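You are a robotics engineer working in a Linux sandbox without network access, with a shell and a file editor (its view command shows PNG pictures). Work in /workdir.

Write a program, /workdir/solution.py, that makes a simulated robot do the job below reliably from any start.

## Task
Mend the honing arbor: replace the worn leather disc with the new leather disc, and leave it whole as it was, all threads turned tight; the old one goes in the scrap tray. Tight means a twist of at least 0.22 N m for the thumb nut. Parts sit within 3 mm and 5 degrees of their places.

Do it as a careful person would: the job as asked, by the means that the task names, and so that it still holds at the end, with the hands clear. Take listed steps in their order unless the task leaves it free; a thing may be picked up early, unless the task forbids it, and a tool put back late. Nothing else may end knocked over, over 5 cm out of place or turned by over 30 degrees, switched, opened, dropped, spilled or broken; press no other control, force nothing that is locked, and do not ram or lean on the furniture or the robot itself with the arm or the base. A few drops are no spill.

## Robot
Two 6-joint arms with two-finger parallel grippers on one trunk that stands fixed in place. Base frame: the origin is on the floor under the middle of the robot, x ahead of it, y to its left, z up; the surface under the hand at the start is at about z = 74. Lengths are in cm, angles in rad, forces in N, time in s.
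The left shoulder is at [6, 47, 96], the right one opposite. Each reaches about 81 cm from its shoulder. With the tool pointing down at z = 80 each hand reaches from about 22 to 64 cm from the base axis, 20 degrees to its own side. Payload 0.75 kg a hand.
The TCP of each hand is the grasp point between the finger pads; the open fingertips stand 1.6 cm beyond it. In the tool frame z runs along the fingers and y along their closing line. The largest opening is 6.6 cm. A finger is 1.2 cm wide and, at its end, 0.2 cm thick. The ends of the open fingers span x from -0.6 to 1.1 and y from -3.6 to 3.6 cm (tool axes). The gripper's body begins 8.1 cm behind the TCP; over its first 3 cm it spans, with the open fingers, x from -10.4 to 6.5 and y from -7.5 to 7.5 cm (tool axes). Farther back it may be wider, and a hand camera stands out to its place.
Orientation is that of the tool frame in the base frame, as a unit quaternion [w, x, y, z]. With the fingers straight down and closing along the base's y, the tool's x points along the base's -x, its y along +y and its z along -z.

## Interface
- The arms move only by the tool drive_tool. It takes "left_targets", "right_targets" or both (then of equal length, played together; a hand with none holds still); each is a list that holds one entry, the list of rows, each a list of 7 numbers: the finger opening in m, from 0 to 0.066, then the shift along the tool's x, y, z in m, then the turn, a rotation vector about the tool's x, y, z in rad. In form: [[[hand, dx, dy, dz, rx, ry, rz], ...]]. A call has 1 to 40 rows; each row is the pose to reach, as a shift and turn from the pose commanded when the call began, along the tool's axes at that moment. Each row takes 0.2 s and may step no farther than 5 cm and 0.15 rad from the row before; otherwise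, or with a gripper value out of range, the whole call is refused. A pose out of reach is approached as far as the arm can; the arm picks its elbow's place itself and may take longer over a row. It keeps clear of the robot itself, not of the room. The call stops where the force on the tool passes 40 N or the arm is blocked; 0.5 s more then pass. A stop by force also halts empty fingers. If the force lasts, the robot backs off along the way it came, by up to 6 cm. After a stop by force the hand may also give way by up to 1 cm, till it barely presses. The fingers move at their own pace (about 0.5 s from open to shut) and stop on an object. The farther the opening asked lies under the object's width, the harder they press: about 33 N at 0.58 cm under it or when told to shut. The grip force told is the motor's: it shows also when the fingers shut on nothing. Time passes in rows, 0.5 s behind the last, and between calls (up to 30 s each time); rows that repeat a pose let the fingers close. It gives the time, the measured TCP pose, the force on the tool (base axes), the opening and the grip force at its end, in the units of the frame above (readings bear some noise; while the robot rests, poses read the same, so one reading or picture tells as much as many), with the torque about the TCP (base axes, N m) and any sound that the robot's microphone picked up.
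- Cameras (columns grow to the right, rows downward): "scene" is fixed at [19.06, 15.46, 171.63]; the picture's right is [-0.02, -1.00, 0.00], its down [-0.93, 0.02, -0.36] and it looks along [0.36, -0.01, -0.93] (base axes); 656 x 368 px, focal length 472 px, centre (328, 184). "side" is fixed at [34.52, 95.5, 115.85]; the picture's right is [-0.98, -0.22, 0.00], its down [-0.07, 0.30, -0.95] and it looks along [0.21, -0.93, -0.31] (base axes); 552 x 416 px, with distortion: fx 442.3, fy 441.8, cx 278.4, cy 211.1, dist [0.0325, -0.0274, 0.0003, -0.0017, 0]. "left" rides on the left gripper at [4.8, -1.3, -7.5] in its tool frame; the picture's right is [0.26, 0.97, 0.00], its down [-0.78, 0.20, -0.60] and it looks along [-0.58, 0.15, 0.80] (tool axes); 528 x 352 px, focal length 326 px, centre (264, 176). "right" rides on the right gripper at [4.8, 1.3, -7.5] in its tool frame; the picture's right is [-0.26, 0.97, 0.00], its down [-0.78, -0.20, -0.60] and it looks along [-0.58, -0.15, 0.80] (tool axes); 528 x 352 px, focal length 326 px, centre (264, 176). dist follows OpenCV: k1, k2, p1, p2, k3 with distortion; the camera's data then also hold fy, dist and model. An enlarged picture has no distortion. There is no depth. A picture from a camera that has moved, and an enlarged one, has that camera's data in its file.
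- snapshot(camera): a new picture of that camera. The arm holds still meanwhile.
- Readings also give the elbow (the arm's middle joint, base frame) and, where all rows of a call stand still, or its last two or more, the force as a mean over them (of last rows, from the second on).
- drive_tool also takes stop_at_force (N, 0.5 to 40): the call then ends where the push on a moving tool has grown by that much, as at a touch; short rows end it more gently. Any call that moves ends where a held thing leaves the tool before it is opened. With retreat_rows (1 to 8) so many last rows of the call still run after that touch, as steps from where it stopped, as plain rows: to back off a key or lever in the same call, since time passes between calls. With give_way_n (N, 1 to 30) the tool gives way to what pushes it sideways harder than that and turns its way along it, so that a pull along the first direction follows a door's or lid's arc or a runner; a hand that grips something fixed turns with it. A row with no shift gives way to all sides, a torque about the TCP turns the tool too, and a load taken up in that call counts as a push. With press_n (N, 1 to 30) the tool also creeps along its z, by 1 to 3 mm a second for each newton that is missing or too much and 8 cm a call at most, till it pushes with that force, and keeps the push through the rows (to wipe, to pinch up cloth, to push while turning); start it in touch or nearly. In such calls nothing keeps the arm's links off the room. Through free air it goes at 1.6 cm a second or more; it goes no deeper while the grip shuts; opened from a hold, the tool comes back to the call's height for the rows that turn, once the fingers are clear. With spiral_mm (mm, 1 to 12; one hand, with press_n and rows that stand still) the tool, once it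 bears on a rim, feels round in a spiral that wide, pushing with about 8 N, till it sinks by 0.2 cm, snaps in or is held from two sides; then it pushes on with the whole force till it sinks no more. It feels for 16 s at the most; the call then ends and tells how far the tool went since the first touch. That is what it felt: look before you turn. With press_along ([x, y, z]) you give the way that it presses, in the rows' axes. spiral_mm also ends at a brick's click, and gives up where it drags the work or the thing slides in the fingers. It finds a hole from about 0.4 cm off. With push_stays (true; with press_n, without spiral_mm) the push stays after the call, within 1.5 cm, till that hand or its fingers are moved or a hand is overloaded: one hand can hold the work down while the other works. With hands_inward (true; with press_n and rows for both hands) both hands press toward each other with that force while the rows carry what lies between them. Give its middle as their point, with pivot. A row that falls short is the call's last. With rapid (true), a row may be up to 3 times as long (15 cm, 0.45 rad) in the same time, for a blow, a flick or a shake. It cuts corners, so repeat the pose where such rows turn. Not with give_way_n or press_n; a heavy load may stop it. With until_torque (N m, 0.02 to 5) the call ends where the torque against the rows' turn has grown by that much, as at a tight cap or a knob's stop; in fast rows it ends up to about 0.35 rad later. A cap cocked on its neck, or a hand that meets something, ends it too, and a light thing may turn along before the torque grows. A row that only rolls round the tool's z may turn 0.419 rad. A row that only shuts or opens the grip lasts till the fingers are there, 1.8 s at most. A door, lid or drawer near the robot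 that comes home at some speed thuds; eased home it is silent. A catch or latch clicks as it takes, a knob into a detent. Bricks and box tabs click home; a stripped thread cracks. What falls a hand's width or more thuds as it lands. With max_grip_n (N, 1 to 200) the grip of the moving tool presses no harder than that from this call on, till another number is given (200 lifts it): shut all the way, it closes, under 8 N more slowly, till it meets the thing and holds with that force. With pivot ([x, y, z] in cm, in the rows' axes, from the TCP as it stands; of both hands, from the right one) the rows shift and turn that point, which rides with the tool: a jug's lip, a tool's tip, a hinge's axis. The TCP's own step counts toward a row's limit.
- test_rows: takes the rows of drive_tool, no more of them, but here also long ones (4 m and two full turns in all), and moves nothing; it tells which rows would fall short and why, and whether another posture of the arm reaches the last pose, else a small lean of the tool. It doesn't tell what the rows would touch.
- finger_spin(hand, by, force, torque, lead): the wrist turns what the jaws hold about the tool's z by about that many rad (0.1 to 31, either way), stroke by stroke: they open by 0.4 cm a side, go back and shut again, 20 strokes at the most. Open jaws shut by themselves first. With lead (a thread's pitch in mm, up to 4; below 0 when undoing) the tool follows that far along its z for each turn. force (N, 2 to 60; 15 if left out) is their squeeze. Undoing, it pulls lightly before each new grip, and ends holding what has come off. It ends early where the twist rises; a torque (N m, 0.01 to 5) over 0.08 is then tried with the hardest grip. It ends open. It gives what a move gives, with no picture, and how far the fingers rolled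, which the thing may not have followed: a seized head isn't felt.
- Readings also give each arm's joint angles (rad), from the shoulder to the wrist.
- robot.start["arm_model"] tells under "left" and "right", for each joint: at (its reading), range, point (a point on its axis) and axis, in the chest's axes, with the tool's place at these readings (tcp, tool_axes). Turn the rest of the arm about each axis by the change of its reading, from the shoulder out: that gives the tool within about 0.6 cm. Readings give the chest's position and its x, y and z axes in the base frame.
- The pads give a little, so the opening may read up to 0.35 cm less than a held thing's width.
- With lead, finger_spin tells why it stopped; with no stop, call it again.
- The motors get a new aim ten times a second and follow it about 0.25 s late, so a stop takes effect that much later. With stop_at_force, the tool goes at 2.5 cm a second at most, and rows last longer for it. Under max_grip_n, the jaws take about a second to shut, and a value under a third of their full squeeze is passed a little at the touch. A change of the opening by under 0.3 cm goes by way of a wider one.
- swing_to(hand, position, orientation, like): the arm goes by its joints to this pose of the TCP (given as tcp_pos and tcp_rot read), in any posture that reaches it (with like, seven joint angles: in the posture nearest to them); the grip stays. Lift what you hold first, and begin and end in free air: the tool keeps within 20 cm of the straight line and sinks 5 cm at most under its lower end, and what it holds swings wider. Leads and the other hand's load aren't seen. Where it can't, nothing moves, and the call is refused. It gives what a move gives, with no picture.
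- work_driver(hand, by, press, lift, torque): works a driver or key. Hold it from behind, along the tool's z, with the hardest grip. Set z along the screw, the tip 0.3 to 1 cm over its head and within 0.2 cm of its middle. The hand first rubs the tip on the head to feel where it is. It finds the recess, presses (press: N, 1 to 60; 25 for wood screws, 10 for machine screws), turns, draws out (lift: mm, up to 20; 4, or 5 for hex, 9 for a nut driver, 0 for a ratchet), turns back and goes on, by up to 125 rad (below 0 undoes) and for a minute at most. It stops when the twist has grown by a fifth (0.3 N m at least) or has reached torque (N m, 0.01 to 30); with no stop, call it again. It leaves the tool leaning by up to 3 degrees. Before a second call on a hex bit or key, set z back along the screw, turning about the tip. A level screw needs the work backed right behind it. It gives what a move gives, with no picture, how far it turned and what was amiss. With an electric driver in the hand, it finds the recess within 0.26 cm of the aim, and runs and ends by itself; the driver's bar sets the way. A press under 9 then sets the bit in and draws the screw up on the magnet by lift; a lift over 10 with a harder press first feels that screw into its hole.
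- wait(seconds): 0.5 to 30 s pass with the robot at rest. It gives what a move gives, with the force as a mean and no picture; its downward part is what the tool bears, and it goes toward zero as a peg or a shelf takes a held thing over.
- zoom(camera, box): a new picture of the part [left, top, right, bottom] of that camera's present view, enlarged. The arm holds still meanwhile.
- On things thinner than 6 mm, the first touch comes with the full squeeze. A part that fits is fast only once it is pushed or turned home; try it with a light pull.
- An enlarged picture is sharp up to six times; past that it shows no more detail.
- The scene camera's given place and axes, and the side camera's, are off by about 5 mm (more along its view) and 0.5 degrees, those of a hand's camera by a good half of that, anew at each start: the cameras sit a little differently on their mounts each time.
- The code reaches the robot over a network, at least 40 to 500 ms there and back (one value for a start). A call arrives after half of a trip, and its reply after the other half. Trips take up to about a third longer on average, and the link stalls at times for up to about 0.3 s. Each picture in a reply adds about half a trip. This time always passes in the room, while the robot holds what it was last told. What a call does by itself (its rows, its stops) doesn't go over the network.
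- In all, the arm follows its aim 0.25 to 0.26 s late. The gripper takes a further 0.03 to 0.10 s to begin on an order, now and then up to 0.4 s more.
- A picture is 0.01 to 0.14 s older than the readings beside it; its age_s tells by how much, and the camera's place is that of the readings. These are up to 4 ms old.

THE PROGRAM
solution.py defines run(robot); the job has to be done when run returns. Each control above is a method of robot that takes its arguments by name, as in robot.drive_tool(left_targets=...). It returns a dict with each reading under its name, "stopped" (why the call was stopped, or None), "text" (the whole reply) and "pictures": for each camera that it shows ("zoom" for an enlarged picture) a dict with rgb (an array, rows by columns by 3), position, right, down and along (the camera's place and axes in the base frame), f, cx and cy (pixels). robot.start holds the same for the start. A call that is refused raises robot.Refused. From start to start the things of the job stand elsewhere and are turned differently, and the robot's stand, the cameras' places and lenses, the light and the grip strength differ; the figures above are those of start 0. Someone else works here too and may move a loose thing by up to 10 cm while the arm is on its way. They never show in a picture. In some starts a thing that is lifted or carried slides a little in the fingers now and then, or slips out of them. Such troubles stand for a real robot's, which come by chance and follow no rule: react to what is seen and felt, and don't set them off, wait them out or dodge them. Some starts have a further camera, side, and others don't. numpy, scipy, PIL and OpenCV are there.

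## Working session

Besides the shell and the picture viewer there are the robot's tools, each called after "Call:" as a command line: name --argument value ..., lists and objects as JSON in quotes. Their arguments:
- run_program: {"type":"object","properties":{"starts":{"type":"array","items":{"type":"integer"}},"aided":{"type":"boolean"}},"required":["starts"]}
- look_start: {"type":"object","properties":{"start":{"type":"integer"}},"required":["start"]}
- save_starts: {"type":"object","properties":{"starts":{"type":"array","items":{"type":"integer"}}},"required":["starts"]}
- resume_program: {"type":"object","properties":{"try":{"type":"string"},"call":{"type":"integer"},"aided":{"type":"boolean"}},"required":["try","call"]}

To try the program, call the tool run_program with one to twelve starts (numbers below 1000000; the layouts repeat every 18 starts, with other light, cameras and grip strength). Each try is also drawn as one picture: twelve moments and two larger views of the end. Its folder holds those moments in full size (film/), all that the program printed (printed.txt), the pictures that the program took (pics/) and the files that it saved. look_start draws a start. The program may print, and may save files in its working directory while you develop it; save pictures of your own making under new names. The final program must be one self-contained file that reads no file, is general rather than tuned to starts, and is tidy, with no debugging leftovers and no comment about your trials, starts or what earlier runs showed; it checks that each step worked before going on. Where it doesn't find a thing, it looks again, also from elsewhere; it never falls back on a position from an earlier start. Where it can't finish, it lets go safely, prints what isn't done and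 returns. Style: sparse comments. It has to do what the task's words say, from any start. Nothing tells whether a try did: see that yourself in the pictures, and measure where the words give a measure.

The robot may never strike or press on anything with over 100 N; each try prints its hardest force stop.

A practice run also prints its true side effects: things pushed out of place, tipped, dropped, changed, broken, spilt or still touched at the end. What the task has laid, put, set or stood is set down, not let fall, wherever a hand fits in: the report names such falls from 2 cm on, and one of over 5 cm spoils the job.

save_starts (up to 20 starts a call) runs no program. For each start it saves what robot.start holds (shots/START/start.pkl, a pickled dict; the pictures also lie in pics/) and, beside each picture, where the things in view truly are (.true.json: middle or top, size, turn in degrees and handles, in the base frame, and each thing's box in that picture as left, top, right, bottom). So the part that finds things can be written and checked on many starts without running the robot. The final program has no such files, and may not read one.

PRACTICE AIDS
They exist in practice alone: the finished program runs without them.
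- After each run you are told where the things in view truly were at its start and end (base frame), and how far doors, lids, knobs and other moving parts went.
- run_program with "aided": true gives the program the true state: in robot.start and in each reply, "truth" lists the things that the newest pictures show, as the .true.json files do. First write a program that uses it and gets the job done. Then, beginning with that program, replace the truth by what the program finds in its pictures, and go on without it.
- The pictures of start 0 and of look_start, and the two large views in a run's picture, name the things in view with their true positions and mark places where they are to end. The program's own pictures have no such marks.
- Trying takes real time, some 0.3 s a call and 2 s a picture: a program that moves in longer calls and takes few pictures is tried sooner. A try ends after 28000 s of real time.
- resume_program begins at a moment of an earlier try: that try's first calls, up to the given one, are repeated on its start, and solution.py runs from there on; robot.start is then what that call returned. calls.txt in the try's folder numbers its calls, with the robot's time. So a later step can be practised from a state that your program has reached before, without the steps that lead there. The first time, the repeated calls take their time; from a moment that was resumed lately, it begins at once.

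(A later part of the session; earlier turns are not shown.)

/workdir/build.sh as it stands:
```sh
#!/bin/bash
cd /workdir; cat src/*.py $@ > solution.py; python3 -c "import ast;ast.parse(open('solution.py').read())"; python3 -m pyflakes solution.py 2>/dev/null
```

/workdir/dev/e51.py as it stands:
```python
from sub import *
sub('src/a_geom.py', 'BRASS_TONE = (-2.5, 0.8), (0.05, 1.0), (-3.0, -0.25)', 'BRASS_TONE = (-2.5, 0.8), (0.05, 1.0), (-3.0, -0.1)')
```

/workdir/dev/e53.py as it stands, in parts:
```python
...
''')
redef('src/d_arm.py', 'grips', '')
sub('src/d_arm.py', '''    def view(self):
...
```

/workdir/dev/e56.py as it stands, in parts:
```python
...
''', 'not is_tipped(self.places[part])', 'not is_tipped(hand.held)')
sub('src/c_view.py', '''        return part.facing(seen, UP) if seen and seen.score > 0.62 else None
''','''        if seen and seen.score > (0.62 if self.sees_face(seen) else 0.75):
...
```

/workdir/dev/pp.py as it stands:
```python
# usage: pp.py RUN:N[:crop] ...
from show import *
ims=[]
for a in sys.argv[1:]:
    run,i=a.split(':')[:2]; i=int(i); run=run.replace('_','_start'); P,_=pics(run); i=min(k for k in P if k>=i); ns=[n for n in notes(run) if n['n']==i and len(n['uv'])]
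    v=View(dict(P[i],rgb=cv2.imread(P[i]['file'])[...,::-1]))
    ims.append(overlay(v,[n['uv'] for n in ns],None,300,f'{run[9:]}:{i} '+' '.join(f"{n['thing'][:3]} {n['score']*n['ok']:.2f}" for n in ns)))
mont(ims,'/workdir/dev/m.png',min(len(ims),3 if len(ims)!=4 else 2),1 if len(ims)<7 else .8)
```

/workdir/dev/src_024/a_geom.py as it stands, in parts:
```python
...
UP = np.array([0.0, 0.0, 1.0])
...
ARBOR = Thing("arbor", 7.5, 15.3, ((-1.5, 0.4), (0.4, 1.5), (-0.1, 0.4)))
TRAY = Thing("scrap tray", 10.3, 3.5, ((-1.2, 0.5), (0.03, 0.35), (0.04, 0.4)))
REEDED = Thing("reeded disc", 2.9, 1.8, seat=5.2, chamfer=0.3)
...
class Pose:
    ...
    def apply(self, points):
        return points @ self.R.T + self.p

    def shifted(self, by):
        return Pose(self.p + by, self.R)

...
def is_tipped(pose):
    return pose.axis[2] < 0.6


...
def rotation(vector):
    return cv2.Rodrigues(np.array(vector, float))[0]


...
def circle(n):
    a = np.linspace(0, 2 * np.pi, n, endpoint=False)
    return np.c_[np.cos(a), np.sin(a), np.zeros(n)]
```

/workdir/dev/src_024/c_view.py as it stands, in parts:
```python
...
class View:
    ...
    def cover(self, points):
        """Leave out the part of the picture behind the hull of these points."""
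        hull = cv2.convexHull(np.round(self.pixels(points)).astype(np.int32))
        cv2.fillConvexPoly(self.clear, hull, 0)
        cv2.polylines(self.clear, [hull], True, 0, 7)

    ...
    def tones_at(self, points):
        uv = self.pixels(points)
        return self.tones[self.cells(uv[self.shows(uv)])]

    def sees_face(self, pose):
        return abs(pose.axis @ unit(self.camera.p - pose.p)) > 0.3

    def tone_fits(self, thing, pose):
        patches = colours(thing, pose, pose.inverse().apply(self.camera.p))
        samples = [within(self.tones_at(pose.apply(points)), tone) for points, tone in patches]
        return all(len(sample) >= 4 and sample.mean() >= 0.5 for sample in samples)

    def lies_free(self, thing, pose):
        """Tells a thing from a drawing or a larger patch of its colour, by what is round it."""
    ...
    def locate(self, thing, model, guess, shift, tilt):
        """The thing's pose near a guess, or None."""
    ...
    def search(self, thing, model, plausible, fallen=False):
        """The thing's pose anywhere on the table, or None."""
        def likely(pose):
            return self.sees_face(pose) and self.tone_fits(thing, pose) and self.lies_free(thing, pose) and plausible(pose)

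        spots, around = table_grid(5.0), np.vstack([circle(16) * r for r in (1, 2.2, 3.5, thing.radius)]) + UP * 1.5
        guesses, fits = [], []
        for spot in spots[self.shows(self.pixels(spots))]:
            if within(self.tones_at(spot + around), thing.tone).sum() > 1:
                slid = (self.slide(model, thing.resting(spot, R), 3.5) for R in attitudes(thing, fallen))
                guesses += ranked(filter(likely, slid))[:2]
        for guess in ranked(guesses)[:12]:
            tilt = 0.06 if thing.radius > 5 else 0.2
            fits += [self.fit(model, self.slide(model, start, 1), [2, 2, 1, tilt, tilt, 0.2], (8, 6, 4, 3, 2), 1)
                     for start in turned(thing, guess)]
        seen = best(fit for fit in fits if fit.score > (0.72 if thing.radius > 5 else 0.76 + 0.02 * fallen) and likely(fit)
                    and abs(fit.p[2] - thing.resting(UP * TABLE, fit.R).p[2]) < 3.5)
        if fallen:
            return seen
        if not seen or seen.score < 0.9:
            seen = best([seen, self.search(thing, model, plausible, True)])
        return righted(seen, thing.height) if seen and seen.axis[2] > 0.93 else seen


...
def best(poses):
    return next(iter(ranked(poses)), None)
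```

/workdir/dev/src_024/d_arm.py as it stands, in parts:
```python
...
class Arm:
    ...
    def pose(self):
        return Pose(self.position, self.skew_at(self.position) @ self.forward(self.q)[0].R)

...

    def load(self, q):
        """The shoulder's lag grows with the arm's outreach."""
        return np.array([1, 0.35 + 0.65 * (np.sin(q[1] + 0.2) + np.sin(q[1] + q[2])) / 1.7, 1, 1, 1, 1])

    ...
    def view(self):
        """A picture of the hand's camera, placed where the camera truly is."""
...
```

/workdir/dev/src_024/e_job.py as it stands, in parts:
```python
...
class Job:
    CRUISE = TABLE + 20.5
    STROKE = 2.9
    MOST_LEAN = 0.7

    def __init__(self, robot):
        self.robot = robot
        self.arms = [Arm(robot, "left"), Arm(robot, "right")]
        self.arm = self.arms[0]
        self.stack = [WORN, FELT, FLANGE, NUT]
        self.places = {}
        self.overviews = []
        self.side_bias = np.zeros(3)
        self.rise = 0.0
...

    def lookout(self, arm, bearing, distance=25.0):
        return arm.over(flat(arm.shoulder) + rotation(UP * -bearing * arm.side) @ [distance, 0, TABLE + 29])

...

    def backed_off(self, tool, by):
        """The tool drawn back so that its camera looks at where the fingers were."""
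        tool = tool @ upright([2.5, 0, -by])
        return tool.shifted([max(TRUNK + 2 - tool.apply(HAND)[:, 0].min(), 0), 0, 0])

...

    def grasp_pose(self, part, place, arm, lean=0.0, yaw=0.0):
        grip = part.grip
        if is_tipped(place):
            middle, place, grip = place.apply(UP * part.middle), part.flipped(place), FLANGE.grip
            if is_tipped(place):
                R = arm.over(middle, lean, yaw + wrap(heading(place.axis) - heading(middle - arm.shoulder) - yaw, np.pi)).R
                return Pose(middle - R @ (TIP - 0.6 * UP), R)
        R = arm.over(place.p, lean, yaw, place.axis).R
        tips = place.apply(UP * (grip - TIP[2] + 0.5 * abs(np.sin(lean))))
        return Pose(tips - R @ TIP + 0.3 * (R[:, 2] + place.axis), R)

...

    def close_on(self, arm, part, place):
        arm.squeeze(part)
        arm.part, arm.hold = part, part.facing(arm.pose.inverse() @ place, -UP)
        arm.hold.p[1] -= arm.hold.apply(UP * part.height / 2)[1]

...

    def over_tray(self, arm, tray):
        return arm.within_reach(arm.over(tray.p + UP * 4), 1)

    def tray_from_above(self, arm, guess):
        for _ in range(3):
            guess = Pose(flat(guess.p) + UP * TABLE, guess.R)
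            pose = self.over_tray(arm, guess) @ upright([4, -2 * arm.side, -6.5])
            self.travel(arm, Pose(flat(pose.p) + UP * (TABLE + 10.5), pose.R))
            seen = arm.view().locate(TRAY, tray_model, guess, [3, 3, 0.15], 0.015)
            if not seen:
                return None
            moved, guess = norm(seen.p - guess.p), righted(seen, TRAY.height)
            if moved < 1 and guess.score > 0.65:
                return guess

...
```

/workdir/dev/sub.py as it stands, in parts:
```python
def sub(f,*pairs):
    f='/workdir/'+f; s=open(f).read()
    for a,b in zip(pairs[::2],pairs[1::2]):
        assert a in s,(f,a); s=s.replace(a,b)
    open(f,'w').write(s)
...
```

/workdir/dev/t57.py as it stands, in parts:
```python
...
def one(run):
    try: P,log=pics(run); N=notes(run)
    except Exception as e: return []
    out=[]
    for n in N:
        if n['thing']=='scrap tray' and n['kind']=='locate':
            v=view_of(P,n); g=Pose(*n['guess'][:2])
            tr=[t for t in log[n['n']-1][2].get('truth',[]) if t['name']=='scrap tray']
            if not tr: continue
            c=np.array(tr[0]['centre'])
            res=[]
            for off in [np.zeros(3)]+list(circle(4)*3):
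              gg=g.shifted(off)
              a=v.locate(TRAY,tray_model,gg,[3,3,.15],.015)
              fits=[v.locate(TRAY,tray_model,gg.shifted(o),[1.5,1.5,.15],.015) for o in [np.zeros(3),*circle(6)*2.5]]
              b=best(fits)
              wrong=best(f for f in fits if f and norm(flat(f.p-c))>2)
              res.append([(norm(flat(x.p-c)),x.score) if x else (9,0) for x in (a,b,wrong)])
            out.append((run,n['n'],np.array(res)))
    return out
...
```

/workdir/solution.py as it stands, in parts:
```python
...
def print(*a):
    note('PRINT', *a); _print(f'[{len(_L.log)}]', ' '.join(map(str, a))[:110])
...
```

```bash
cd /workdir/dev && sed -i "s/if t\['name'\]=='scrap tray'\]/if t['name']=='scrap tray' and 'centre' in t]/; s/Pool(8)/Pool(2)/" t57.py; time OMP_NUM_THREADS=1 python3 t57.py
```

```text
(112, 5, 3, 2)
old wrong [2 2 0 6 1] max wrong score [0.64 0.65 0.67 0.69 0.7  0.72 0.72 0.72] none [ 4 56 10 21 15] min right [0.56 0.6  0.62 0.67 0.68 0.73 0.73 0.75 0.75 0.8  0.81 0.82 0.83 0.84]
new wrong [0 0 1 3 1] max wrong score [0.   0.   0.   0.65 0.71 0.72 0.73 0.78] none [0 0 5 1 1] min right [0.52 0.56 0.6  0.6  0.62 0.73 0.74 0.8  0.82 0.83 0.83 0.85 0.86 0.87]
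[0.74 0.74 0.75 0.75 0.77 0.77 0.78 0.78 0.79 0.79]
018_start108 255 [1.52 0.92 1.5  0.92 9.   0.  ]
018_start108 262 [1.5  0.87 1.51 0.85 9.   0.  ]
018_start110 267 [0.65 0.62 0.76 0.74 2.36 0.56]
018_start121 293 [0.18 0.75 0.18 0.73 9.   0.  ]
022_start137 334 [9.   0.   0.42 0.6  9.   0.  ]
022_start137 345 [9.  0.  0.4 0.6 9.  0. ]
022_start137 356 [9.   0.   0.41 0.56 9.   0.  ]
023_start153 414 [0.15 0.56 0.17 0.62 9.   0.  ]
023_start155 476 [9.   0.   0.64 0.52 9.   0.  ]
024_start234 283 [1.7  0.96 1.74 0.96 9.   0.  ]
024_start234 285 [1.75 0.92 1.76 0.92 9.   0.  ]
024_start234 292 [1.74 0.75 1.81 0.88 9.   0.  ]
real	0m22.270s
user	0m38.446s
sys	0m0.707s
```

```bash
cd /workdir/dev && ../nt 022_start137 325 400 'nudge|withdraw|trim|move|loc worn' 150; python3 pp.py 022_137:334 022_137:356 023_153:414 023_155:476 018_110:267 018_121:293
```

```text
[325 606s] recognise worn [32.32 0.01 74. ] tilt [1.2 0.1] s 0.98 | true [32.2, 0.5, 75.0] y-93 t0
[325 606s] skew [-1.04 -0.68 0. ] mount [-0.07 -0.13 0.32] 0.9861111
[329 612s] loc worn [32.51 0.1 74.08] tilt [0.2 -0.4] s 0.93 | true [32.2, 0.5, 75.0] y-93 t0
[330 614s] grip 4.300 5.460
[332 616s] loc worn [32.41 0.08 76.72] tilt [0.2 -0.1] s 0.98 | true [32.2, 0.5, 77.7] y-93 t0
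[334 620s] loc worn [43.31 -3.29 82.02] tilt [-0.5 -0.7] s 0.98 | true [43.1, -2.9, 83.0] y-107 t1
[334 620s] loc tray None | true [49.2, -2.5, 75.7] y-92 t0
[335 620s] loc worn [43.32 -3.29 82.03] tilt [-0.7 -0.8] s 0.98 | true [43.1, -2.9, 83.0] y-107 t1
[335 620s] search tray None | true [49.2, -2.5, 75.7] y-92 t0
[336 620s] search tray None | true [49.2, -2.5, 75.7] y-92 t0
[338 627s] loc worn [25.01 -30.97 100.89] tilt [8. 6.5] s 1.00 | true [25.2, -30.7, 101.9] y-114 t11
[338 627s] search tray None | true [49.2, -2.5, 75.7] y-92 t0
[340 631s] loc worn [19.47 -20.67 100.71] tilt [5.1 9.5] s 0.99 | true [19.6, -20.1, 101.6] y-91 t11
[340 631s] search tray None | true [49.2, -2.5, 75.7] y-92 t0
[342 636s] loc worn [30.25 -42.09 100.82] tilt [10.3 2. ] s 0.99 | true [30.5, -42.1, 101.9] y-143 t11
[342 636s] search tray None | true [49.2, -2.5, 75.7] y-92 t0
[343 636s] search tray [48.19 -0.78 74.18] tilt [0. 0.] s 1.00 | true [49.2, -2.5, 75.7] y-92 t0
[345 643s] loc worn [43.21 -3.25 82.03] tilt [-0.4 -0.8] s 0.97 | true [43.0, -2.9, 83.0] y-107 t1
[345 643s] loc tray None | true [49.2, -2.5, 75.7] y-92 t0
[347 648s] loc worn [45.83 -34.66 100.75] tilt [10.5 3.1] s 1.00 | true [46.0, -34.5, 101.7] y-137 t11
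[347 648s] search tray None | true [49.2, -2.5, 75.7] y-92 t0
[349 651s] loc worn [33.82 -11.96 100.62] tilt [6.9 8.5] s 0.99 | true [33.9, -11.4, 101.5] y-103 t11
[349 651s] search tray None | true [49.2, -2.5, 75.7] y-92 t0
[351 655s] loc worn [47.09 -18.96 100.6 ] tilt [9.1 5.9] s 1.00 | true [47.2, -18.6, 101.6] y-120 t11
[351 655s] search tray None | true [49.2, -2.5, 75.7] y-92 t0
[353 659s] loc worn [34.41 -55.76 100.94] tilt [9.7 -3.2] s 1.00 | true [34.5, -56.1, 102.0] y-172 t11
[353 659s] search tray None | true [49.2, -2.5, 75.7] y-92 t0
[354 659s] search tray [48.22 -0.82 74.1 ] tilt [0. 0.] s 1.00 | true [49.2, -2.5, 75.7] y-92 t0
[356 667s] loc worn [43.3 -3.13 82.07] tilt [-0.6 -0.9] s 0.98 | true [43.1, -2.8, 83.1] y-107 t1
[356 667s] loc tray None | true [49.2, -2.5, 75.7] y-92 t0
[358 672s] loc worn [17.15 -37.5 100.85] tilt [7.8 6.4] s 0.98 | true [17.4, -37.3, 101.9] y-114 t11
[358 672s] search tray [47.95 -2.99 74.05] tilt [0. 0.] s 0.93 | true [49.2, -2.5, 75.7] y-92 t0
[360 678s] loc worn [43.21 -5.19 81.95] tilt [3.3 2.6] s 1.00 | true [43.1, -4.8, 82.9] y-108 t5
[360 678s] loc tray [48.99 -2.92 73.88] tilt [0.5 -0. ] s 0.90 | true [49.2, -2.5, 75.7] y-92 t0
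[362 680s] loc worn [44.18 -5.08 81.88] tilt [1.7 0.8] s 0.98 | true [44.1, -4.7, 82.8] y-109 t2
[362 680s] loc tray [49.02 -2.91 73.89] tilt [0.7 -0. ] s 0.94 | true [49.2, -2.5, 75.7] y-92 t0
[363 682s] == set_down right
[365 687s] grip 6.600 6.600
[367 690s] recognise worn [49.3 -2.74 74.42] tilt [0.1 -0.2] s 0.97 | true [49.2, -2.4, 75.4] y-109 t0
[369 693s] loc tray [49. -2.91 73.88] tilt [0.7 -0.1] s 0.86 | true [49.2, -2.5, 75.7] y-92 t0
[370 693s] loc worn [49.22 -2.74 74.37] tilt [0.2 -0.5] s 0.99 | true [49.2, -2.4, 75.4] y-109 t0
```

View /workdir/dev/m.png

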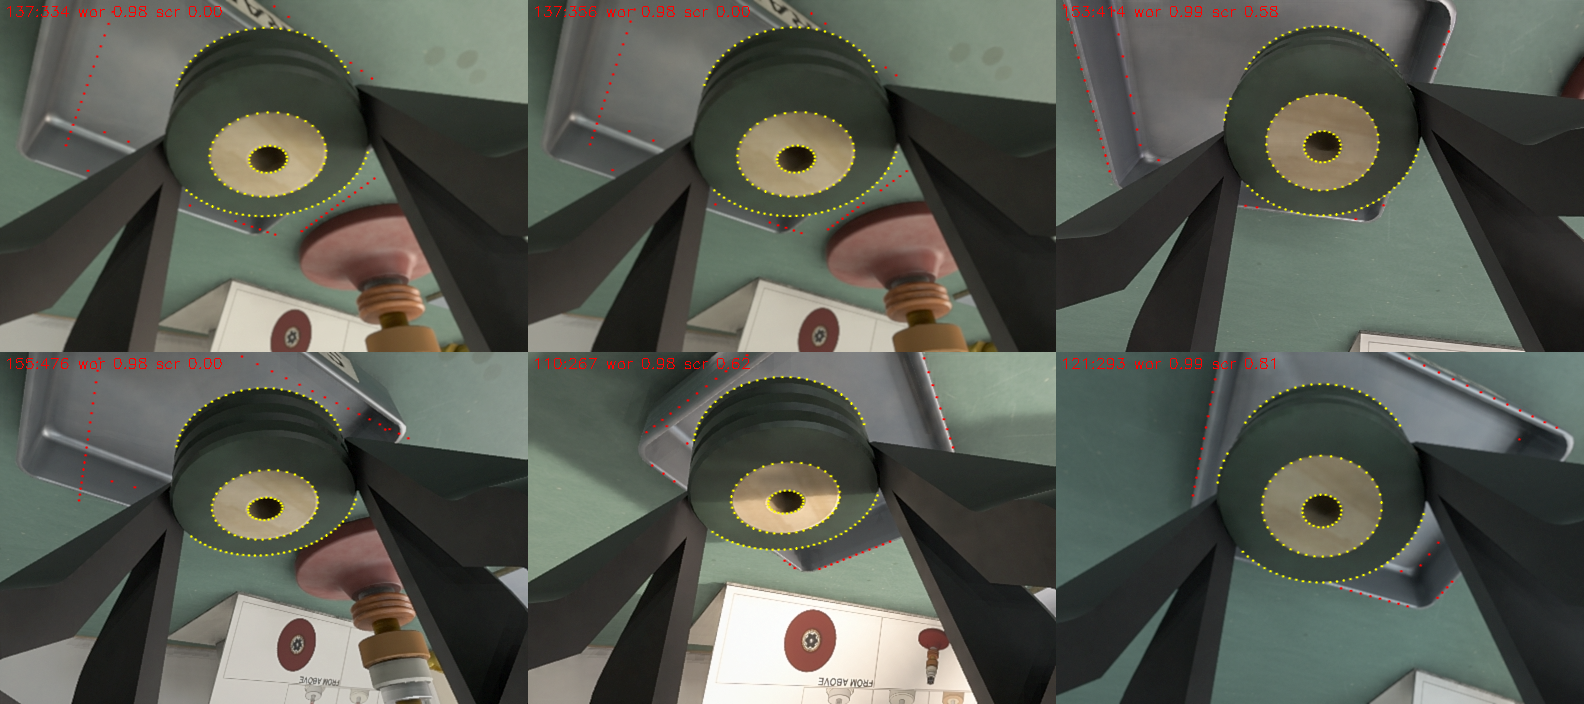

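```bash
cd /workdir/dev && cat > e57.py <<'E'
from sub import *
sub('/workdir/src/e_job.py',
'''            seen = arm.view().locate(TRAY, tray_model, guess, [3, 3, 0.15], 0.015)
''','''            view, offsets = arm.view(), np.vstack([np.zeros(3), circle(6) * 2.5, circle(12) * 5])
            seen = best(view.locate(TRAY, tray_model, guess.shifted(by), [1.5, 1.5, 0.15], 0.015) for by in offsets)
''','if moved < 1 and guess.score > 0.65:','if moved < 1 and guess.score > 0.7:')
E
cat sub.py; python3 e57.py; cd ..; ./nt 024_start211 100 135 'nudge|withdraw|search.*None|trim' 150; echo; ./nt 024_start211 258 285 'nudge|withdraw|search.*None|trim' 150
```

```text
def sub(f,*pairs):
    f='/workdir/'+f; s=open(f).read()
    for a,b in zip(pairs[::2],pairs[1::2]):
        assert a in s,(f,a); s=s.replace(a,b)
    open(f,'w').write(s)
def redef(f,name,text):
    import re
    f='/workdir/'+f; s=open(f).read()
    m=re.search(r'^( *)def %s\('%name,s,re.M); ind=len(m.group(1))
    e=re.compile(r'\n\n+(?= {0,%d}\S)|\n*\Z'%ind).search(s,m.end())
    open(f,'w').write(s[:m.start()]+text.strip('\n')+s[e.start():] if text else s[:m.start()]+s[e.end():])
[100 194s] move l [37.7 40.3 81.7] err [0.15 -0.04 0.15] lean 0 q [0.09 0.75 -0.1 ]
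[101 194s] recognise new [40.97 39.98 74.86] tilt [-17.8 -1.1] s 0.99 | true [40.6, 39.7, 75.8] y-46 t18
[101 194s] grasps 41 l(-0.20 -1.5)1.6 l(-0.20 -1.0)2.1
[102 201s] move l [38.7 40.8 82.3] err [0.2 0. 0.14] lean 23 q [-0.61 0.47 -0.79]
[103 201s] recognise new [40.88 41.01 74.65] tilt [-16.8 -3. ] s 1.00 | true [40.6, 39.7, 75.8] y-46 t18
[104 204s] move l [40.2 40.4 76.8] err [0.27 -0.07 0.19] lean 23 q [-0.82 0.4 -0.53]
[106 206s] loc new [41.03 40.84 74.76] tilt [-17.5 -3.7] s 1.00 | true [40.6, 39.7, 75.8] y-46 t18
[107 207s] grip 4.300 5.440
[108 209s] move l [40.2 40.3 80. ] err [0.16 -0.03 0. ] lean 23 q [-0.65 0.49 -0.68]
[109 209s] loc new [41.14 40.86 77.8 ] tilt [-16.9 -3.7] s 1.00 | true [40.8, 39.8, 78.9] y-46 t18
[109 209s] == park left
[110 212s] STOP drive_tool stopped in row 10 (left hand): the held thing left the tool; the commanded pose is now the measured one
[110 212s] PRINT Trouble: the left arm stopped in row 10 (left hand): the held thing left the tool; the commanded pose is now the measured one
[110 212s] == put_on new
[110 212s] == pick_up left new
[110 212s] grasps 77 l(0.00 0.0)1.2 l(0.15 0.5)1.4
[112 218s] move l [36.5 38.8 81.3] err [0.08 -0.01 0.19] lean 0 q [0.09 0.72 -0.1 ]
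[113 219s] grip 6.600 6.610
[114 219s] recognise new [40.75 40.71 74.93] tilt [-16. -1.8] s 0.98 | true [40.5, 40.4, 75.8] y-53 t17
[114 219s] grasps 46 l(0.00 -0.5)1.0 l(0.00 0.5)1.5
[115 223s] move l [37. 41.9 81.5] err [0.05 0.07 0.09] lean 17 q [-0.08 0.35 -0.42]
[116 223s] recognise new [40.89 41.22 74.62] tilt [-15.9 -2.3] s 1.00 | true [40.5, 40.4, 75.8] y-53 t17
[117 226s] move l [40.4 41. 76.9] err [0.18 0.06 0.23] lean 17 q [-0.15 0.25 -0.33]
[119 228s] loc new [40.95 41.14 74.68] tilt [-16.1 -2.7] s 1.00 | true [40.5, 40.4, 75.8] y-53 t17
[120 229s] grip 4.300 5.310
[121 231s] move l [40.5 40.8 80.1] err [0. 0.01 0.11] lean 16 q [-0.11 0.35 -0.33]
[122 231s] loc new [40.92 41.06 77.82] tilt [-16. -2.8] s 1.00 | true [40.6, 40.4, 78.9] y-53 t17
[123 236s] move l [38.3 1.4 93.9] err [0.03 0.04 0.3 ] lean 0 q [0.06 1.66 0.13]
[124 236s] loc new [38.09 1.69 91.8 ] tilt [0.1 -0.6] s 1.00 | true [38.0, 1.1, 92.5] y-59 t0
[124 236s] loc arbor [43.9 7.37 74.4 ] tilt [0.2 -0.7] s 0.89 | true [43.8, 6.6, 81.5] y-47 t0
[124 236s] == thread_on
[125 240s] move l [44.2 6.9 92.3] err [0.16 0.11 -0.26] lean 1 q [0.07 1.55 -0.03]
[129 244s] loc new [44.07 7.01 89.67] tilt [0. 0.] s 1.00 | true [44.0, 6.5, 90.4] y-60 t0
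[131 248s] dip [-0.15 0.09 -1.47] aim [0.08 -0.09 14.9 ] hold [0.33 -0. 2.42] | true [43.8, 6.7, 88.5] y-60 t1 [43.8, 6.6, 81.5] y-47 t0
[132 250s] move l [44.1 6.9 88.9] err [0.01 0. 0.11] lean 1 q [0.07 1.5 -0.03]
[133 252s] move l [44.1 6.9 85.1] err [0.06 -0.05 0.19] lean 1 q [0.07 1.4 -0.03]
[133 252s] seat -0.110
[134 254s] grip 6.600 6.610
[135 257s] move l [38.3 1.4 93.9] err [-0.08 0.17 -1.05] lean 1 q [0.06 1.64 0.13]

[258 474s] move l [29.9 39.6 103. ] err [-0.05 -0.07 0.09] lean 0 q [0.05 1.48 -0.05]
[259 480s] move r [33.2 -3. 81.7] err [0.2 -0.09 0.15] lean 0 q [-0. 1.13 -1.04]
[260 480s] recognise worn [32.18 -1.52 73.86] tilt [-2.2 0.7] s 0.92 | true [31.9, -1.7, 75.0] y-62 t0
[260 480s] skew [2.28 0.57 0. ] mount [-0.05 0.01 -0.03] 1.0
[261 483s] move r [31.8 -1.2 76.2] err [0.24 -0.14 -0.01] lean 0 q [-0.05 1.04 -0.96]
[263 485s] loc worn [31.8 -1.34 73.85] tilt [0.2 -0.1] s 0.87 | true [31.9, -1.7, 75.0] y-62 t0
[264 486s] grip 4.300 5.470
[265 488s] move r [31.8 -1.2 79.2] err [0.03 -0.06 -0.69] lean 0 q [-0.04 1.09 -0.95]
[266 488s] loc worn [31.93 -1.41 76.19] tilt [0.1 0.1] s 0.91 | true [32.0, -1.7, 77.4] y-62 t0
[267 491s] STOP drive_tool stopped in row 10 (right hand): the held thing left the tool; the commanded pose is now the measured one
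[267 491s] PRINT Trouble: the right arm stopped in row 10 (right hand): the held thing left the tool; the commanded pose is now the measured one
[267 491s] == scrap
[267 491s] == pick_up right worn
[267 491s] grasps 96 r(0.00 1.0)0.9 r(0.30 0.0)1.0
[269 494s] move r [36.7 -7.8 81.3] err [-0.07 -0.08 -0.09] lean 0 q [-0.05 1.05 -1. ]
[270 495s] grip 6.600 6.580
[271 495s] recognise worn [34.72 -2.31 73.93] tilt [0. -0.] s 0.99 | true [34.7, -2.5, 75.0] y-61 t0
[271 495s] grasps 106 r(0.00 1.0)0.6 r(0.00 1.5)0.9
[272 499s] move r [35.7 -4.4 81.2] err [-0.2 0.04 0.03] lean 0 q [-0.04 1.12 -1. ]
[273 499s] recognise worn [34.73 -2.26 73.95] tilt [-0.2 -0.3] s 0.95 | true [34.7, -2.5, 75.0] y-61 t0
[274 502s] move r [34.6 -2. 76.2] err [-0.06 -0.13 -0.23] lean 0 q [-0.04 1.06 -0.96]
[276 503s] loc worn [34.67 -2.23 73.86] tilt [-0.1 -0.2] s 0.86 | true [34.7, -2.5, 75.0] y-61 t0
[277 505s] grip 4.300 5.460
[278 507s] move r [34.6 -2.1 79.1] err [-0.04 -0.09 -0.42] lean 0 q [-0.04 1.12 -0.96]
[279 507s] loc worn [34.59 -2.28 76.47] tilt [0.3 -0. ] s 0.87 | true [34.6, -2.6, 77.6] y-61 t0
[280 513s] move r [44.4 -15.4 84.5] err [0.08 -0.16 0.07] lean 0 q [-0.04 1.13 0.07]
[281 513s] loc worn [44.45 -15.63 82.33] tilt [-0.6 -0.3] s 0.98 | true [44.4, -15.9, 83.5] y-130 t0
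[281 513s] loc tray [48.92 -13.83 73.82] tilt [-0. 0.3] s 0.93 | true [49.0, -14.0, 75.7] y-90 t0
[282 515s] move r [49. -13.7 82.6] err [0.01 -0.09 0.05] lean 1 q [-0.04 1.24 0.03]
[282 515s] == set_down right
[283 518s] move r [49. -13.7 76.1] err [0.05 -0. 0.35] lean 0 q [-0.04 1.11 0.03]
[284 519s] grip 6.600 6.610
[285 522s] move r [47.1 -15.2 81.5] err [-0.05 0.03 -0.33] lean 1 q [-0.04 1.13 0.03]Traceback (most recent call last):
  File "/workdir/dev/e57.py", line 2, in <module>
    sub('/workdir/src/e_job.py',
    ~~~^^^^^^^^^^^^^^^^^^^^^^^^^
    '''            seen = arm.view().locate(TRAY, tray_model, guess, [3, 3, 0.15], 0.015)
    ^^^^^^^^^^^^^^^^^^^^^^^^^^^^^^^^^^^^^^^^^^^^^^^^^^^^^^^^^^^^^^^^^^^^^^^^^^^^^^^^^^^^^
    ''','''            view, offsets = arm.view(), np.vstack([np.zeros(3), circle(6) * 2.5, circle(12) * 5])
    ^^^^^^^^^^^^^^^^^^^^^^^^^^^^^^^^^^^^^^^^^^^^^^^^^^^^^^^^^^^^^^^^^^^^^^^^^^^^^^^^^^^^^^^^^^^^^^^^^^^^^^^^
                seen = best(view.locate(TRAY, tray_model, guess.shifted(by), [1.5, 1.5, 0.15], 0.015) for by in offsets)
                ^^^^^^^^^^^^^^^^^^^^^^^^^^^^^^^^^^^^^^^^^^^^^^^^^^^^^^^^^^^^^^^^^^^^^^^^^^^^^^^^^^^^^^^^^^^^^^^^^^^^^^^^
    ''','if moved < 1 and guess.score > 0.65:','if moved < 1 and guess.score > 0.7:')
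    ^^^^^^^^^^^^^^^^^^^^^^^^^^^^^^^^^^^^^^^^^^^^^^^^^^^^^^^^^^^^^^^^^^^^^^^^^^^^^^^^^
  File "/workdir/dev/sub.py", line 2, in sub
    f='/workdir/'+f; s=open(f).read()
                       ~~~~^^^
FileNotFoundError: [Errno 2] No such file or directory: '/workdir//workdir/src/e_job.py'
```

```bash
cd /workdir; ./nt 024_start241 88 118 'nudge|withdraw|search.*None|trim' 150; echo; ./nt 024_start217 145 162 'nudge|withdraw|search.*None|trim' 150
```

```text
[88 169s] loc arbor [42.66 11.92 74.1 ] tilt [-0.2 -0.8] s 0.94 | true [42.7, 10.8, 81.5] y-88 t0
[88 169s] loc arbor [42.64 11.93 74.1 ] tilt [-0.8 -0.5] s 0.55 | true [42.7, 10.8, 81.5] y-88 t0
[88 169s] loc arbor [42.68 11.92 74.1 ] tilt [0.3 -0.6] s 0.76 | true [42.7, 10.8, 81.5] y-88 t0
[88 169s] on_spindle worn True 0.000
[89 172s] move l [42.1 11.9 92.9] err [-0.06 0.06 -0.31] lean 0 q [0.05 1.44 -0.03]
[90 172s] loc arbor [42.52 11.68 74.21] tilt [0.2 -0.4] s 0.95 | true [42.7, 10.8, 81.5] y-88 t0
[91 175s] move l [42.7 11.4 85.1] err [-0.06 0.14 -0.01] lean 0 q [0.05 1.25 -0.04]
[93 177s] grip 4.300 5.330
[94 181s] move l [42.9 11.4 93.2] err [-0.07 0. -0.17] lean 0 q [0.05 1.46 -0.03]
[95 181s] loc worn [42.68 11.57 90.65] tilt [0.7 -0.3] s 1.00 | true [42.6, 10.8, 91.5] y-88 t0
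[95 181s] loc arbor None | true [42.7, 10.8, 81.5] y-88 t0
[95 181s] loc arbor None | true [42.7, 10.8, 81.5] y-88 t0
[95 181s] == park left
[96 185s] move l [33.6 -1.1 81.4] err [-0.1 0.11 -0.15] lean 1 q [0.05 1.3 -0.03]
[97 185s] PRINT Trouble: the worn has left the fingers
[97 185s] == take_off worn
[98 186s] grip 6.600 6.580
[99 190s] move l [37.2 5.6 93.6] err [0.02 -0.06 -0.29] lean 0 q [0.05 1.5 0.13]
[100 190s] loc arbor [42.67 11.91 74.1 ] tilt [0.3 -0.6] s 0.65 | true [42.7, 10.8, 81.5] y-88 t0
[100 190s] loc arbor [42.65 11.91 74.1 ] tilt [-0.7 -0.5] s 0.59 | true [42.7, 10.8, 81.5] y-88 t0
[100 190s] loc arbor [42.67 11.9 74.1 ] tilt [0.3 -0.6] s 1.00 | true [42.7, 10.8, 81.5] y-88 t0
[100 190s] on_spindle worn False 0.000
[100 190s] == pick_up left worn
[100 190s] grasps 114 l(0.00 0.0)0.1 l(0.00 -0.5)0.3
[101 193s] move l [32.4 0.9 81.3] err [-0.01 0.08 -0.02] lean 0 q [0.06 1.24 -0.04]
[102 193s] recognise worn [33.44 -0.81 74.1 ] tilt [-0.1 -0.2] s 0.99 | true [33.1, -1.9, 75.0] y-105 t0
[103 196s] move l [33.6 -1. 76.4] err [-0.17 0.16 -0.31] lean 0 q [0.06 1.21 -0.04]
[105 197s] loc worn [33.43 -0.88 74.04] tilt [0.2 -0.4] s 0.99 | true [33.1, -1.9, 75.0] y-105 t0
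[106 198s] grip 4.300 5.310
[107 200s] move l [33.6 -1.1 79.4] err [-0.02 0.04 -0.14] lean 0 q [0.05 1.27 -0.04]
[108 200s] loc worn [33.49 -0.87 77.04] tilt [-0.1 -0.6] s 1.00 | true [33.2, -1.8, 78.0] y-106 t0
[108 200s] == park left
[109 203s] move l [32.1 -1.2 81.3] err [-0.02 0.21 -0.24] lean 0 q [0.06 1.27 -0.04]
[110 203s] loc worn [31.98 -0.81 78.77] tilt [0.1 -0.3] s 1.00 | true [31.7, -1.8, 79.7] y-107 t0
[110 203s] == set_down left
[111 206s] move l [32.1 -1.2 75.8] err [-0.1 0.01 0.53] lean 1 q [0.06 1.17 -0.04]
[112 207s] grip 6.600 6.610
[113 210s] move l [30.8 1. 81.3] err [0.05 0.11 -0.13] lean 1 q [0.06 1.18 -0.05]
[114 210s] recognise worn [31.89 -0.93 74.09] tilt [0.1 -0.1] s 1.00 | true [31.6, -2.0, 75.0] y-107 t0
[114 210s] == put_on new
[114 210s] == pick_up left new
[114 210s] grasps 16 l(0.60 0.0)2.3 l(0.45 0.0)2.4
[115 215s] move l [57.4 19.3 78.6] err [-0.11 -0.06 -0.08] lean 34 q [0.16 0.32 -0.13]
[116 215s] recognise new [63.02 16.87 73.5 ] tilt [-0.9 -0.3] s 1.00 | true [62.4, 15.7, 75.0] y108 t0
[117 218s] move l [62.5 17.1 76. ] err [-0.14 0.01 -0.17] lean 34 q [0.12 0.45 -0.1 ]
[118 218s] loc new [62.96 16.67 73.58] tilt [-1. -0.2] s 0.97 | true [62.4, 15.7, 75.0] y108 t0

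[145 258s] move l [44.2 12.7 84.6] err [-0.05 -0.02 0.29] lean 1 q [-0.08 1.27 0.05]
[145 258s] seat -0.016
[146 259s] grip 6.600 6.610
[147 262s] move l [38.8 6.8 93.5] err [-0.08 -0.01 -0.25] lean 0 q [-0.06 1.5 0.18]
[148 262s] loc arbor [44.15 12.97 74.03] tilt [-0.2 -0.6] s 0.93 | true [43.4, 12.3, 81.5] y-61 t0
[148 262s] loc arbor [44.14 12.96 74.03] tilt [-0.6 -0.7] s 0.61 | true [43.4, 12.3, 81.5] y-61 t0
[148 262s] loc arbor [44.17 12.96 74.03] tilt [0.2 -0.7] s 0.83 | true [43.4, 12.3, 81.5] y-61 t0
[148 262s] on_spindle new True 0.000
[148 262s] == put_on felt
[148 262s] == pick_up left felt
[148 262s] grasps 74 l(0.00 0.0)0.0 l(0.00 -0.5)0.3
[149 266s] move l [27.7 11.3 81.4] err [-0.04 0.01 -0.09] lean 1 q [-0.07 0.94 0.07]
[150 266s] recognise felt [28.79 9.43 74.09] tilt [0.9 0. ] s 0.98 | true [28.3, 8.7, 74.9] y-77 t0
[151 268s] move l [28.9 9.2 76.3] err [-0.25 0.13 -0.21] lean 0 q [-0.07 0.87 0.08]
[153 270s] loc felt None | true [29.8, 15.4, 74.9] y-71 t0
[153 270s] PRINT Trouble: the felt is not between the fingers
[153 270s] == put_on felt
[153 270s] == pick_up left felt
[153 270s] grasps 74 l(0.00 0.0)0.0 l(0.00 -0.5)0.3
[154 272s] move l [27.7 11.4 81.3] err [0.01 -0.08 0.11] lean 0 q [-0.07 0.93 0.07]
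[155 272s] recognise felt None | true [29.8, 15.4, 74.9] y-71 t0
[156 272s] search felt [30.64 16.03 74.13] tilt [0. 0.] s 0.85 | true [29.8, 15.4, 74.9] y-71 t0
[156 272s] grasps 62 l(0.00 -1.0)0.7 l(0.00 -0.5)0.7
[157 278s] move l [31.4 18.2 81.4] err [-0.07 0.14 0.25] lean 0 q [-0.08 0.88 -0.96]
[158 278s] recognise felt [30.08 16.29 74.17] tilt [1.6 0.4] s 0.99 | true [29.8, 15.4, 74.9] y-71 t0
[159 281s] move l [30. 16.1 76.4] err [-0.16 -0.01 0.07] lean 0 q [-0.09 0.76 -0.89]
[160 281s] loc felt [30.27 16.15 74.08] tilt [1.8 0.6] s 0.99 | true [29.8, 15.4, 74.9] y-71 t0
[161 282s] grip 3.500 4.680
[162 284s] move l [29.9 16. 79.5] err [0.07 -0.19 0.21] lean 0 q [-0.08 0.84 -0.9 ]
```

```bash
cd /workdir/dev && sed -i "s#'/workdir/src/e_job.py'#'src/e_job.py'#" e57.py && python3 e57.py && cd .. && ./build.sh && python3 - <<'E'
import ast,re,collections
s=open('solution.py').read(); t=ast.parse(s)
words=collections.Counter(re.findall(r'\w+',s))
for n in ast.walk(t):
    names=[]
    if isinstance(n,(ast.FunctionDef,ast.ClassDef)): names=[n.name]
    elif isinstance(n,ast.Name) and isinstance(n.ctx,ast.Store): names=[n.id]
    elif isinstance(n,ast.Attribute) and isinstance(n.ctx,ast.Store): names=[n.attr]
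    for x in names:
        if words[x]<2: print('unused',x,n.lineno)
    if isinstance(n,ast.FunctionDef):
        used={m.id for m in ast.walk(n) if isinstance(m,ast.Name) and isinstance(m.ctx,ast.Load)}
        for a in n.args.args:
            if a.arg not in used: print('arg',n.name,a.arg)
        for m in ast.walk(n):
            if isinstance(m,ast.Name) and isinstance(m.ctx,ast.Store) and m.id not in used and m.id!='_': print('local',n.name,m.id)
for i,l in enumerate(s.split('\n'),1):
    if len(l)>120: print(i,len(l),l)
E
grep -n '#' solution.py
```

```text
22:# Corners of the hand in its own frame: fingers, rail, camera, the block behind, wrist and, last, the pads.
162:# ---- Outlines. A model maps the eye's place to the visible edge points and their tangents.
301:# ---- Pictures
519:# ---- Arms
528:    # A joint comes to rest behind its aim, by about this much going down and going up.
831:# ---- The job
876:    # -- Going about
928:    # -- Looking
1067:    # -- Handling
1129:            del self.places[part]  # a doubtful sighting gets one try
1213:    # -- At the spindle
1362:            # The nut sinks only a little, so first feel the height at which it rests on the tip.
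1412:    # -- The scrap
```

```bash
cd /workdir && cat > dev/lint.py <<'E'
import ast,re,collections,builtins
s=open('/workdir/solution.py').read(); t=ast.parse(s)
words=collections.Counter(re.findall(r'\w+',s))
defined=set(dir(builtins))
for n in ast.walk(t):
    names=[]
    if isinstance(n,(ast.FunctionDef,ast.ClassDef)): names=[n.name]
    elif isinstance(n,ast.Name) and isinstance(n.ctx,ast.Store): names=[n.id]
    elif isinstance(n,ast.Attribute) and isinstance(n.ctx,ast.Store): names=[n.attr]
    elif isinstance(n,ast.alias): names=[n.asname or n.name]
    elif isinstance(n,ast.arg): names=[n.arg]
    elif isinstance(n,ast.ExceptHandler) and n.name: names=[n.name]
    defined|=set(names)
    for x in names:
        if words[x]<2: print('unused',x,n.lineno)
    if isinstance(n,ast.FunctionDef):
        used={m.id for m in ast.walk(n) if isinstance(m,ast.Name) and isinstance(m.ctx,ast.Load)}
        for a in n.args.args:
            if a.arg not in used: print('arg',n.name,a.arg)
        for m in ast.walk(n):
            if isinstance(m,ast.Name) and isinstance(m.ctx,ast.Store) and m.id not in used and m.id!='_': print('local',n.name,m.id)
for n in ast.walk(t):
    if isinstance(n,ast.Name) and n.id not in defined: print('undefined',n.id,n.lineno)
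for i,l in enumerate(s.split('\n'),1):
    if len(l)>120: print(i,len(l),l)
E
python3 dev/lint.py
```

```text
unused run 1446
unused __matmul__ 89
arg load self
arg lookout self
arg backed_off self
arg grasp_pose self
arg close_on self
arg over_tray self
369 123         tones = self.tones_at(pose.apply(UP * thing.middle * is_tipped(pose)) + circle(24) @ axes.T * (thing.radius + 1.5))
477 123             return self.sees_face(pose) and self.tone_fits(thing, pose) and self.lies_free(thing, pose) and plausible(pose)
489 123         seen = best(fit for fit in fits if fit.score > (0.72 if thing.radius > 5 else 0.76 + 0.02 * fallen) and likely(fit)
713 124             path += [Pose(last.p + (pose.p - last.p) * s, rotation(spin * s) @ rotation(turn * s) @ last.R) for s in shares]
828 123         view.cover((view.tool @ self.hold).apply(np.vstack([circle(24) * part.radius + UP * z for z in (0, part.height)])))
852 121                 + [("tighten the thumb nut", self.tighten, ()), ("lay the worn disc in the scrap tray", self.scrap, ())])
960 122             view.cover(np.vstack([self.places[ARBOR].p + circle(12) * 3.1 + UP * z for z in (REEDED.seat, ARBOR.height)]))
975 127             for bearing, distance in ((0.7, 25), (1.1, 30), (0.2, 25), (0.3, 42), (0.9, 45), (0.6, 50), (-0.3, 30), (0.7, 15)):
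1074 123                 R = arm.over(middle, lean, yaw + wrap(heading(place.axis) - heading(middle - arm.shoulder) - yaw, np.pi)).R
1216 121         """Bring the open fingers round the top part on the spindle; gives its pose, and the hand's place at its seat."""
```

```bash
cd /workdir/dev && cat > e58.py <<'E'
from sub import *
sub('src/c_view.py',
'''        tones = self.tones_at(pose.apply(UP * thing.middle * is_tipped(pose)) + circle(24) @ axes.T * (thing.radius + 1.5))
''','''        middle = pose.apply(UP * thing.middle * is_tipped(pose))
        tones = self.tones_at(middle + circle(24) @ axes.T * (thing.radius + 1.5))
''',
'''            return self.sees_face(pose) and self.tone_fits(thing, pose) and self.lies_free(thing, pose) and plausible(pose)
''','''            return (self.sees_face(pose) and self.tone_fits(thing, pose) and self.lies_free(thing, pose)
                    and plausible(pose))
''',
'''        guesses, fits = [], []
''','''        tilt, enough = (0.06, 0.72) if thing in (ARBOR, TRAY) else (0.2, 0.76 + 0.02 * fallen)
        guesses, fits = [], []
''',
'''            tilt = 0.06 if thing.radius > 5 else 0.2
''','',
'fit.score > (0.72 if thing.radius > 5 else 0.76 + 0.02 * fallen) and','fit.score > enough and')
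sub('src/d_arm.py',
'''            path += [Pose(last.p + (pose.p - last.p) * s, rotation(spin * s) @ rotation(turn * s) @ last.R) for s in shares]
''','''            for s in shares:
                path.append(Pose(last.p + (pose.p - last.p) * s, rotation(spin * s) @ rotation(turn * s) @ last.R))
''',
'''        view.cover((view.tool @ self.hold).apply(np.vstack([circle(24) * part.radius + UP * z for z in (0, part.height)])))
''','''        view.cover((view.tool @ self.hold).apply(cylinder(part.radius, 0, part.height)))
''',
'''    def load(self, q):''','''    @staticmethod
    def load(q):''')
sub('src/a_geom.py','''    return np.c_[np.cos(a), np.sin(a), np.zeros(n)]
''','''    return np.c_[np.cos(a), np.sin(a), np.zeros(n)]


def cylinder(radius, low, high):
    return np.vstack([circle(24) * radius + UP * z for z in (low, high)])
''')
sub('src/e_job.py',
'''                + [("tighten the thumb nut", self.tighten, ()), ("lay the worn disc in the scrap tray", self.scrap, ())])
''','''                + [("tighten the thumb nut", self.tighten, ())]
                + [("lay the worn disc in the scrap tray", self.scrap, ())])
''',
'''np.vstack([self.places[ARBOR].p + circle(12) * 3.1 + UP * z for z in (REEDED.seat, ARBOR.height)])''',
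'''self.places[ARBOR].p + cylinder(3.1, REEDED.seat, ARBOR.height)''',
'''in ((0.7, 25), (1.1, 30), (0.2, 25), (0.3, 42), (0.9, 45), (0.6, 50), (-0.3, 30), (0.7, 15)):''','in self.LOOKOUTS:',
'''    MOST_LEAN = 0.7
''','''    MOST_LEAN = 0.7
    LOOKOUTS = (0.7, 25), (1.1, 30), (0.2, 25), (0.3, 42), (0.9, 45), (0.6, 50), (-0.3, 30), (0.7, 15)
''',
'''"""Bring the open fingers round the top part on the spindle; gives its pose, and the hand's place at its seat."""''',
'''"""Bring the open fingers round the top part; gives its pose, and the hand's place at its seat."""''',
'''    def lookout(self, arm,''','''    @staticmethod
    def lookout(arm,''',
'''    def backed_off(self, tool''','''    @staticmethod
    def backed_off(tool''',
'''    def grasp_pose(self, part''','''    @staticmethod
    def grasp_pose(part''',
'''    def close_on(self, arm''','''    @staticmethod
    def close_on(arm''',
'''    def over_tray(self, arm''','''    @staticmethod
    def over_tray(arm''')
E
python3 e58.py && cd .. && ./build.sh; python3 dev/lint.py; python3 -c "import solution"; rm -rf __pycache__; cp -r src dev/src_025; grep -n 'truth\|open(' solution.py
```

```text
unused run 1461
unused __matmul__ 89
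1087 123                 R = arm.over(middle, lean, yaw + wrap(heading(place.axis) - heading(middle - arm.shoulder) - yaw, np.pi)).R
```

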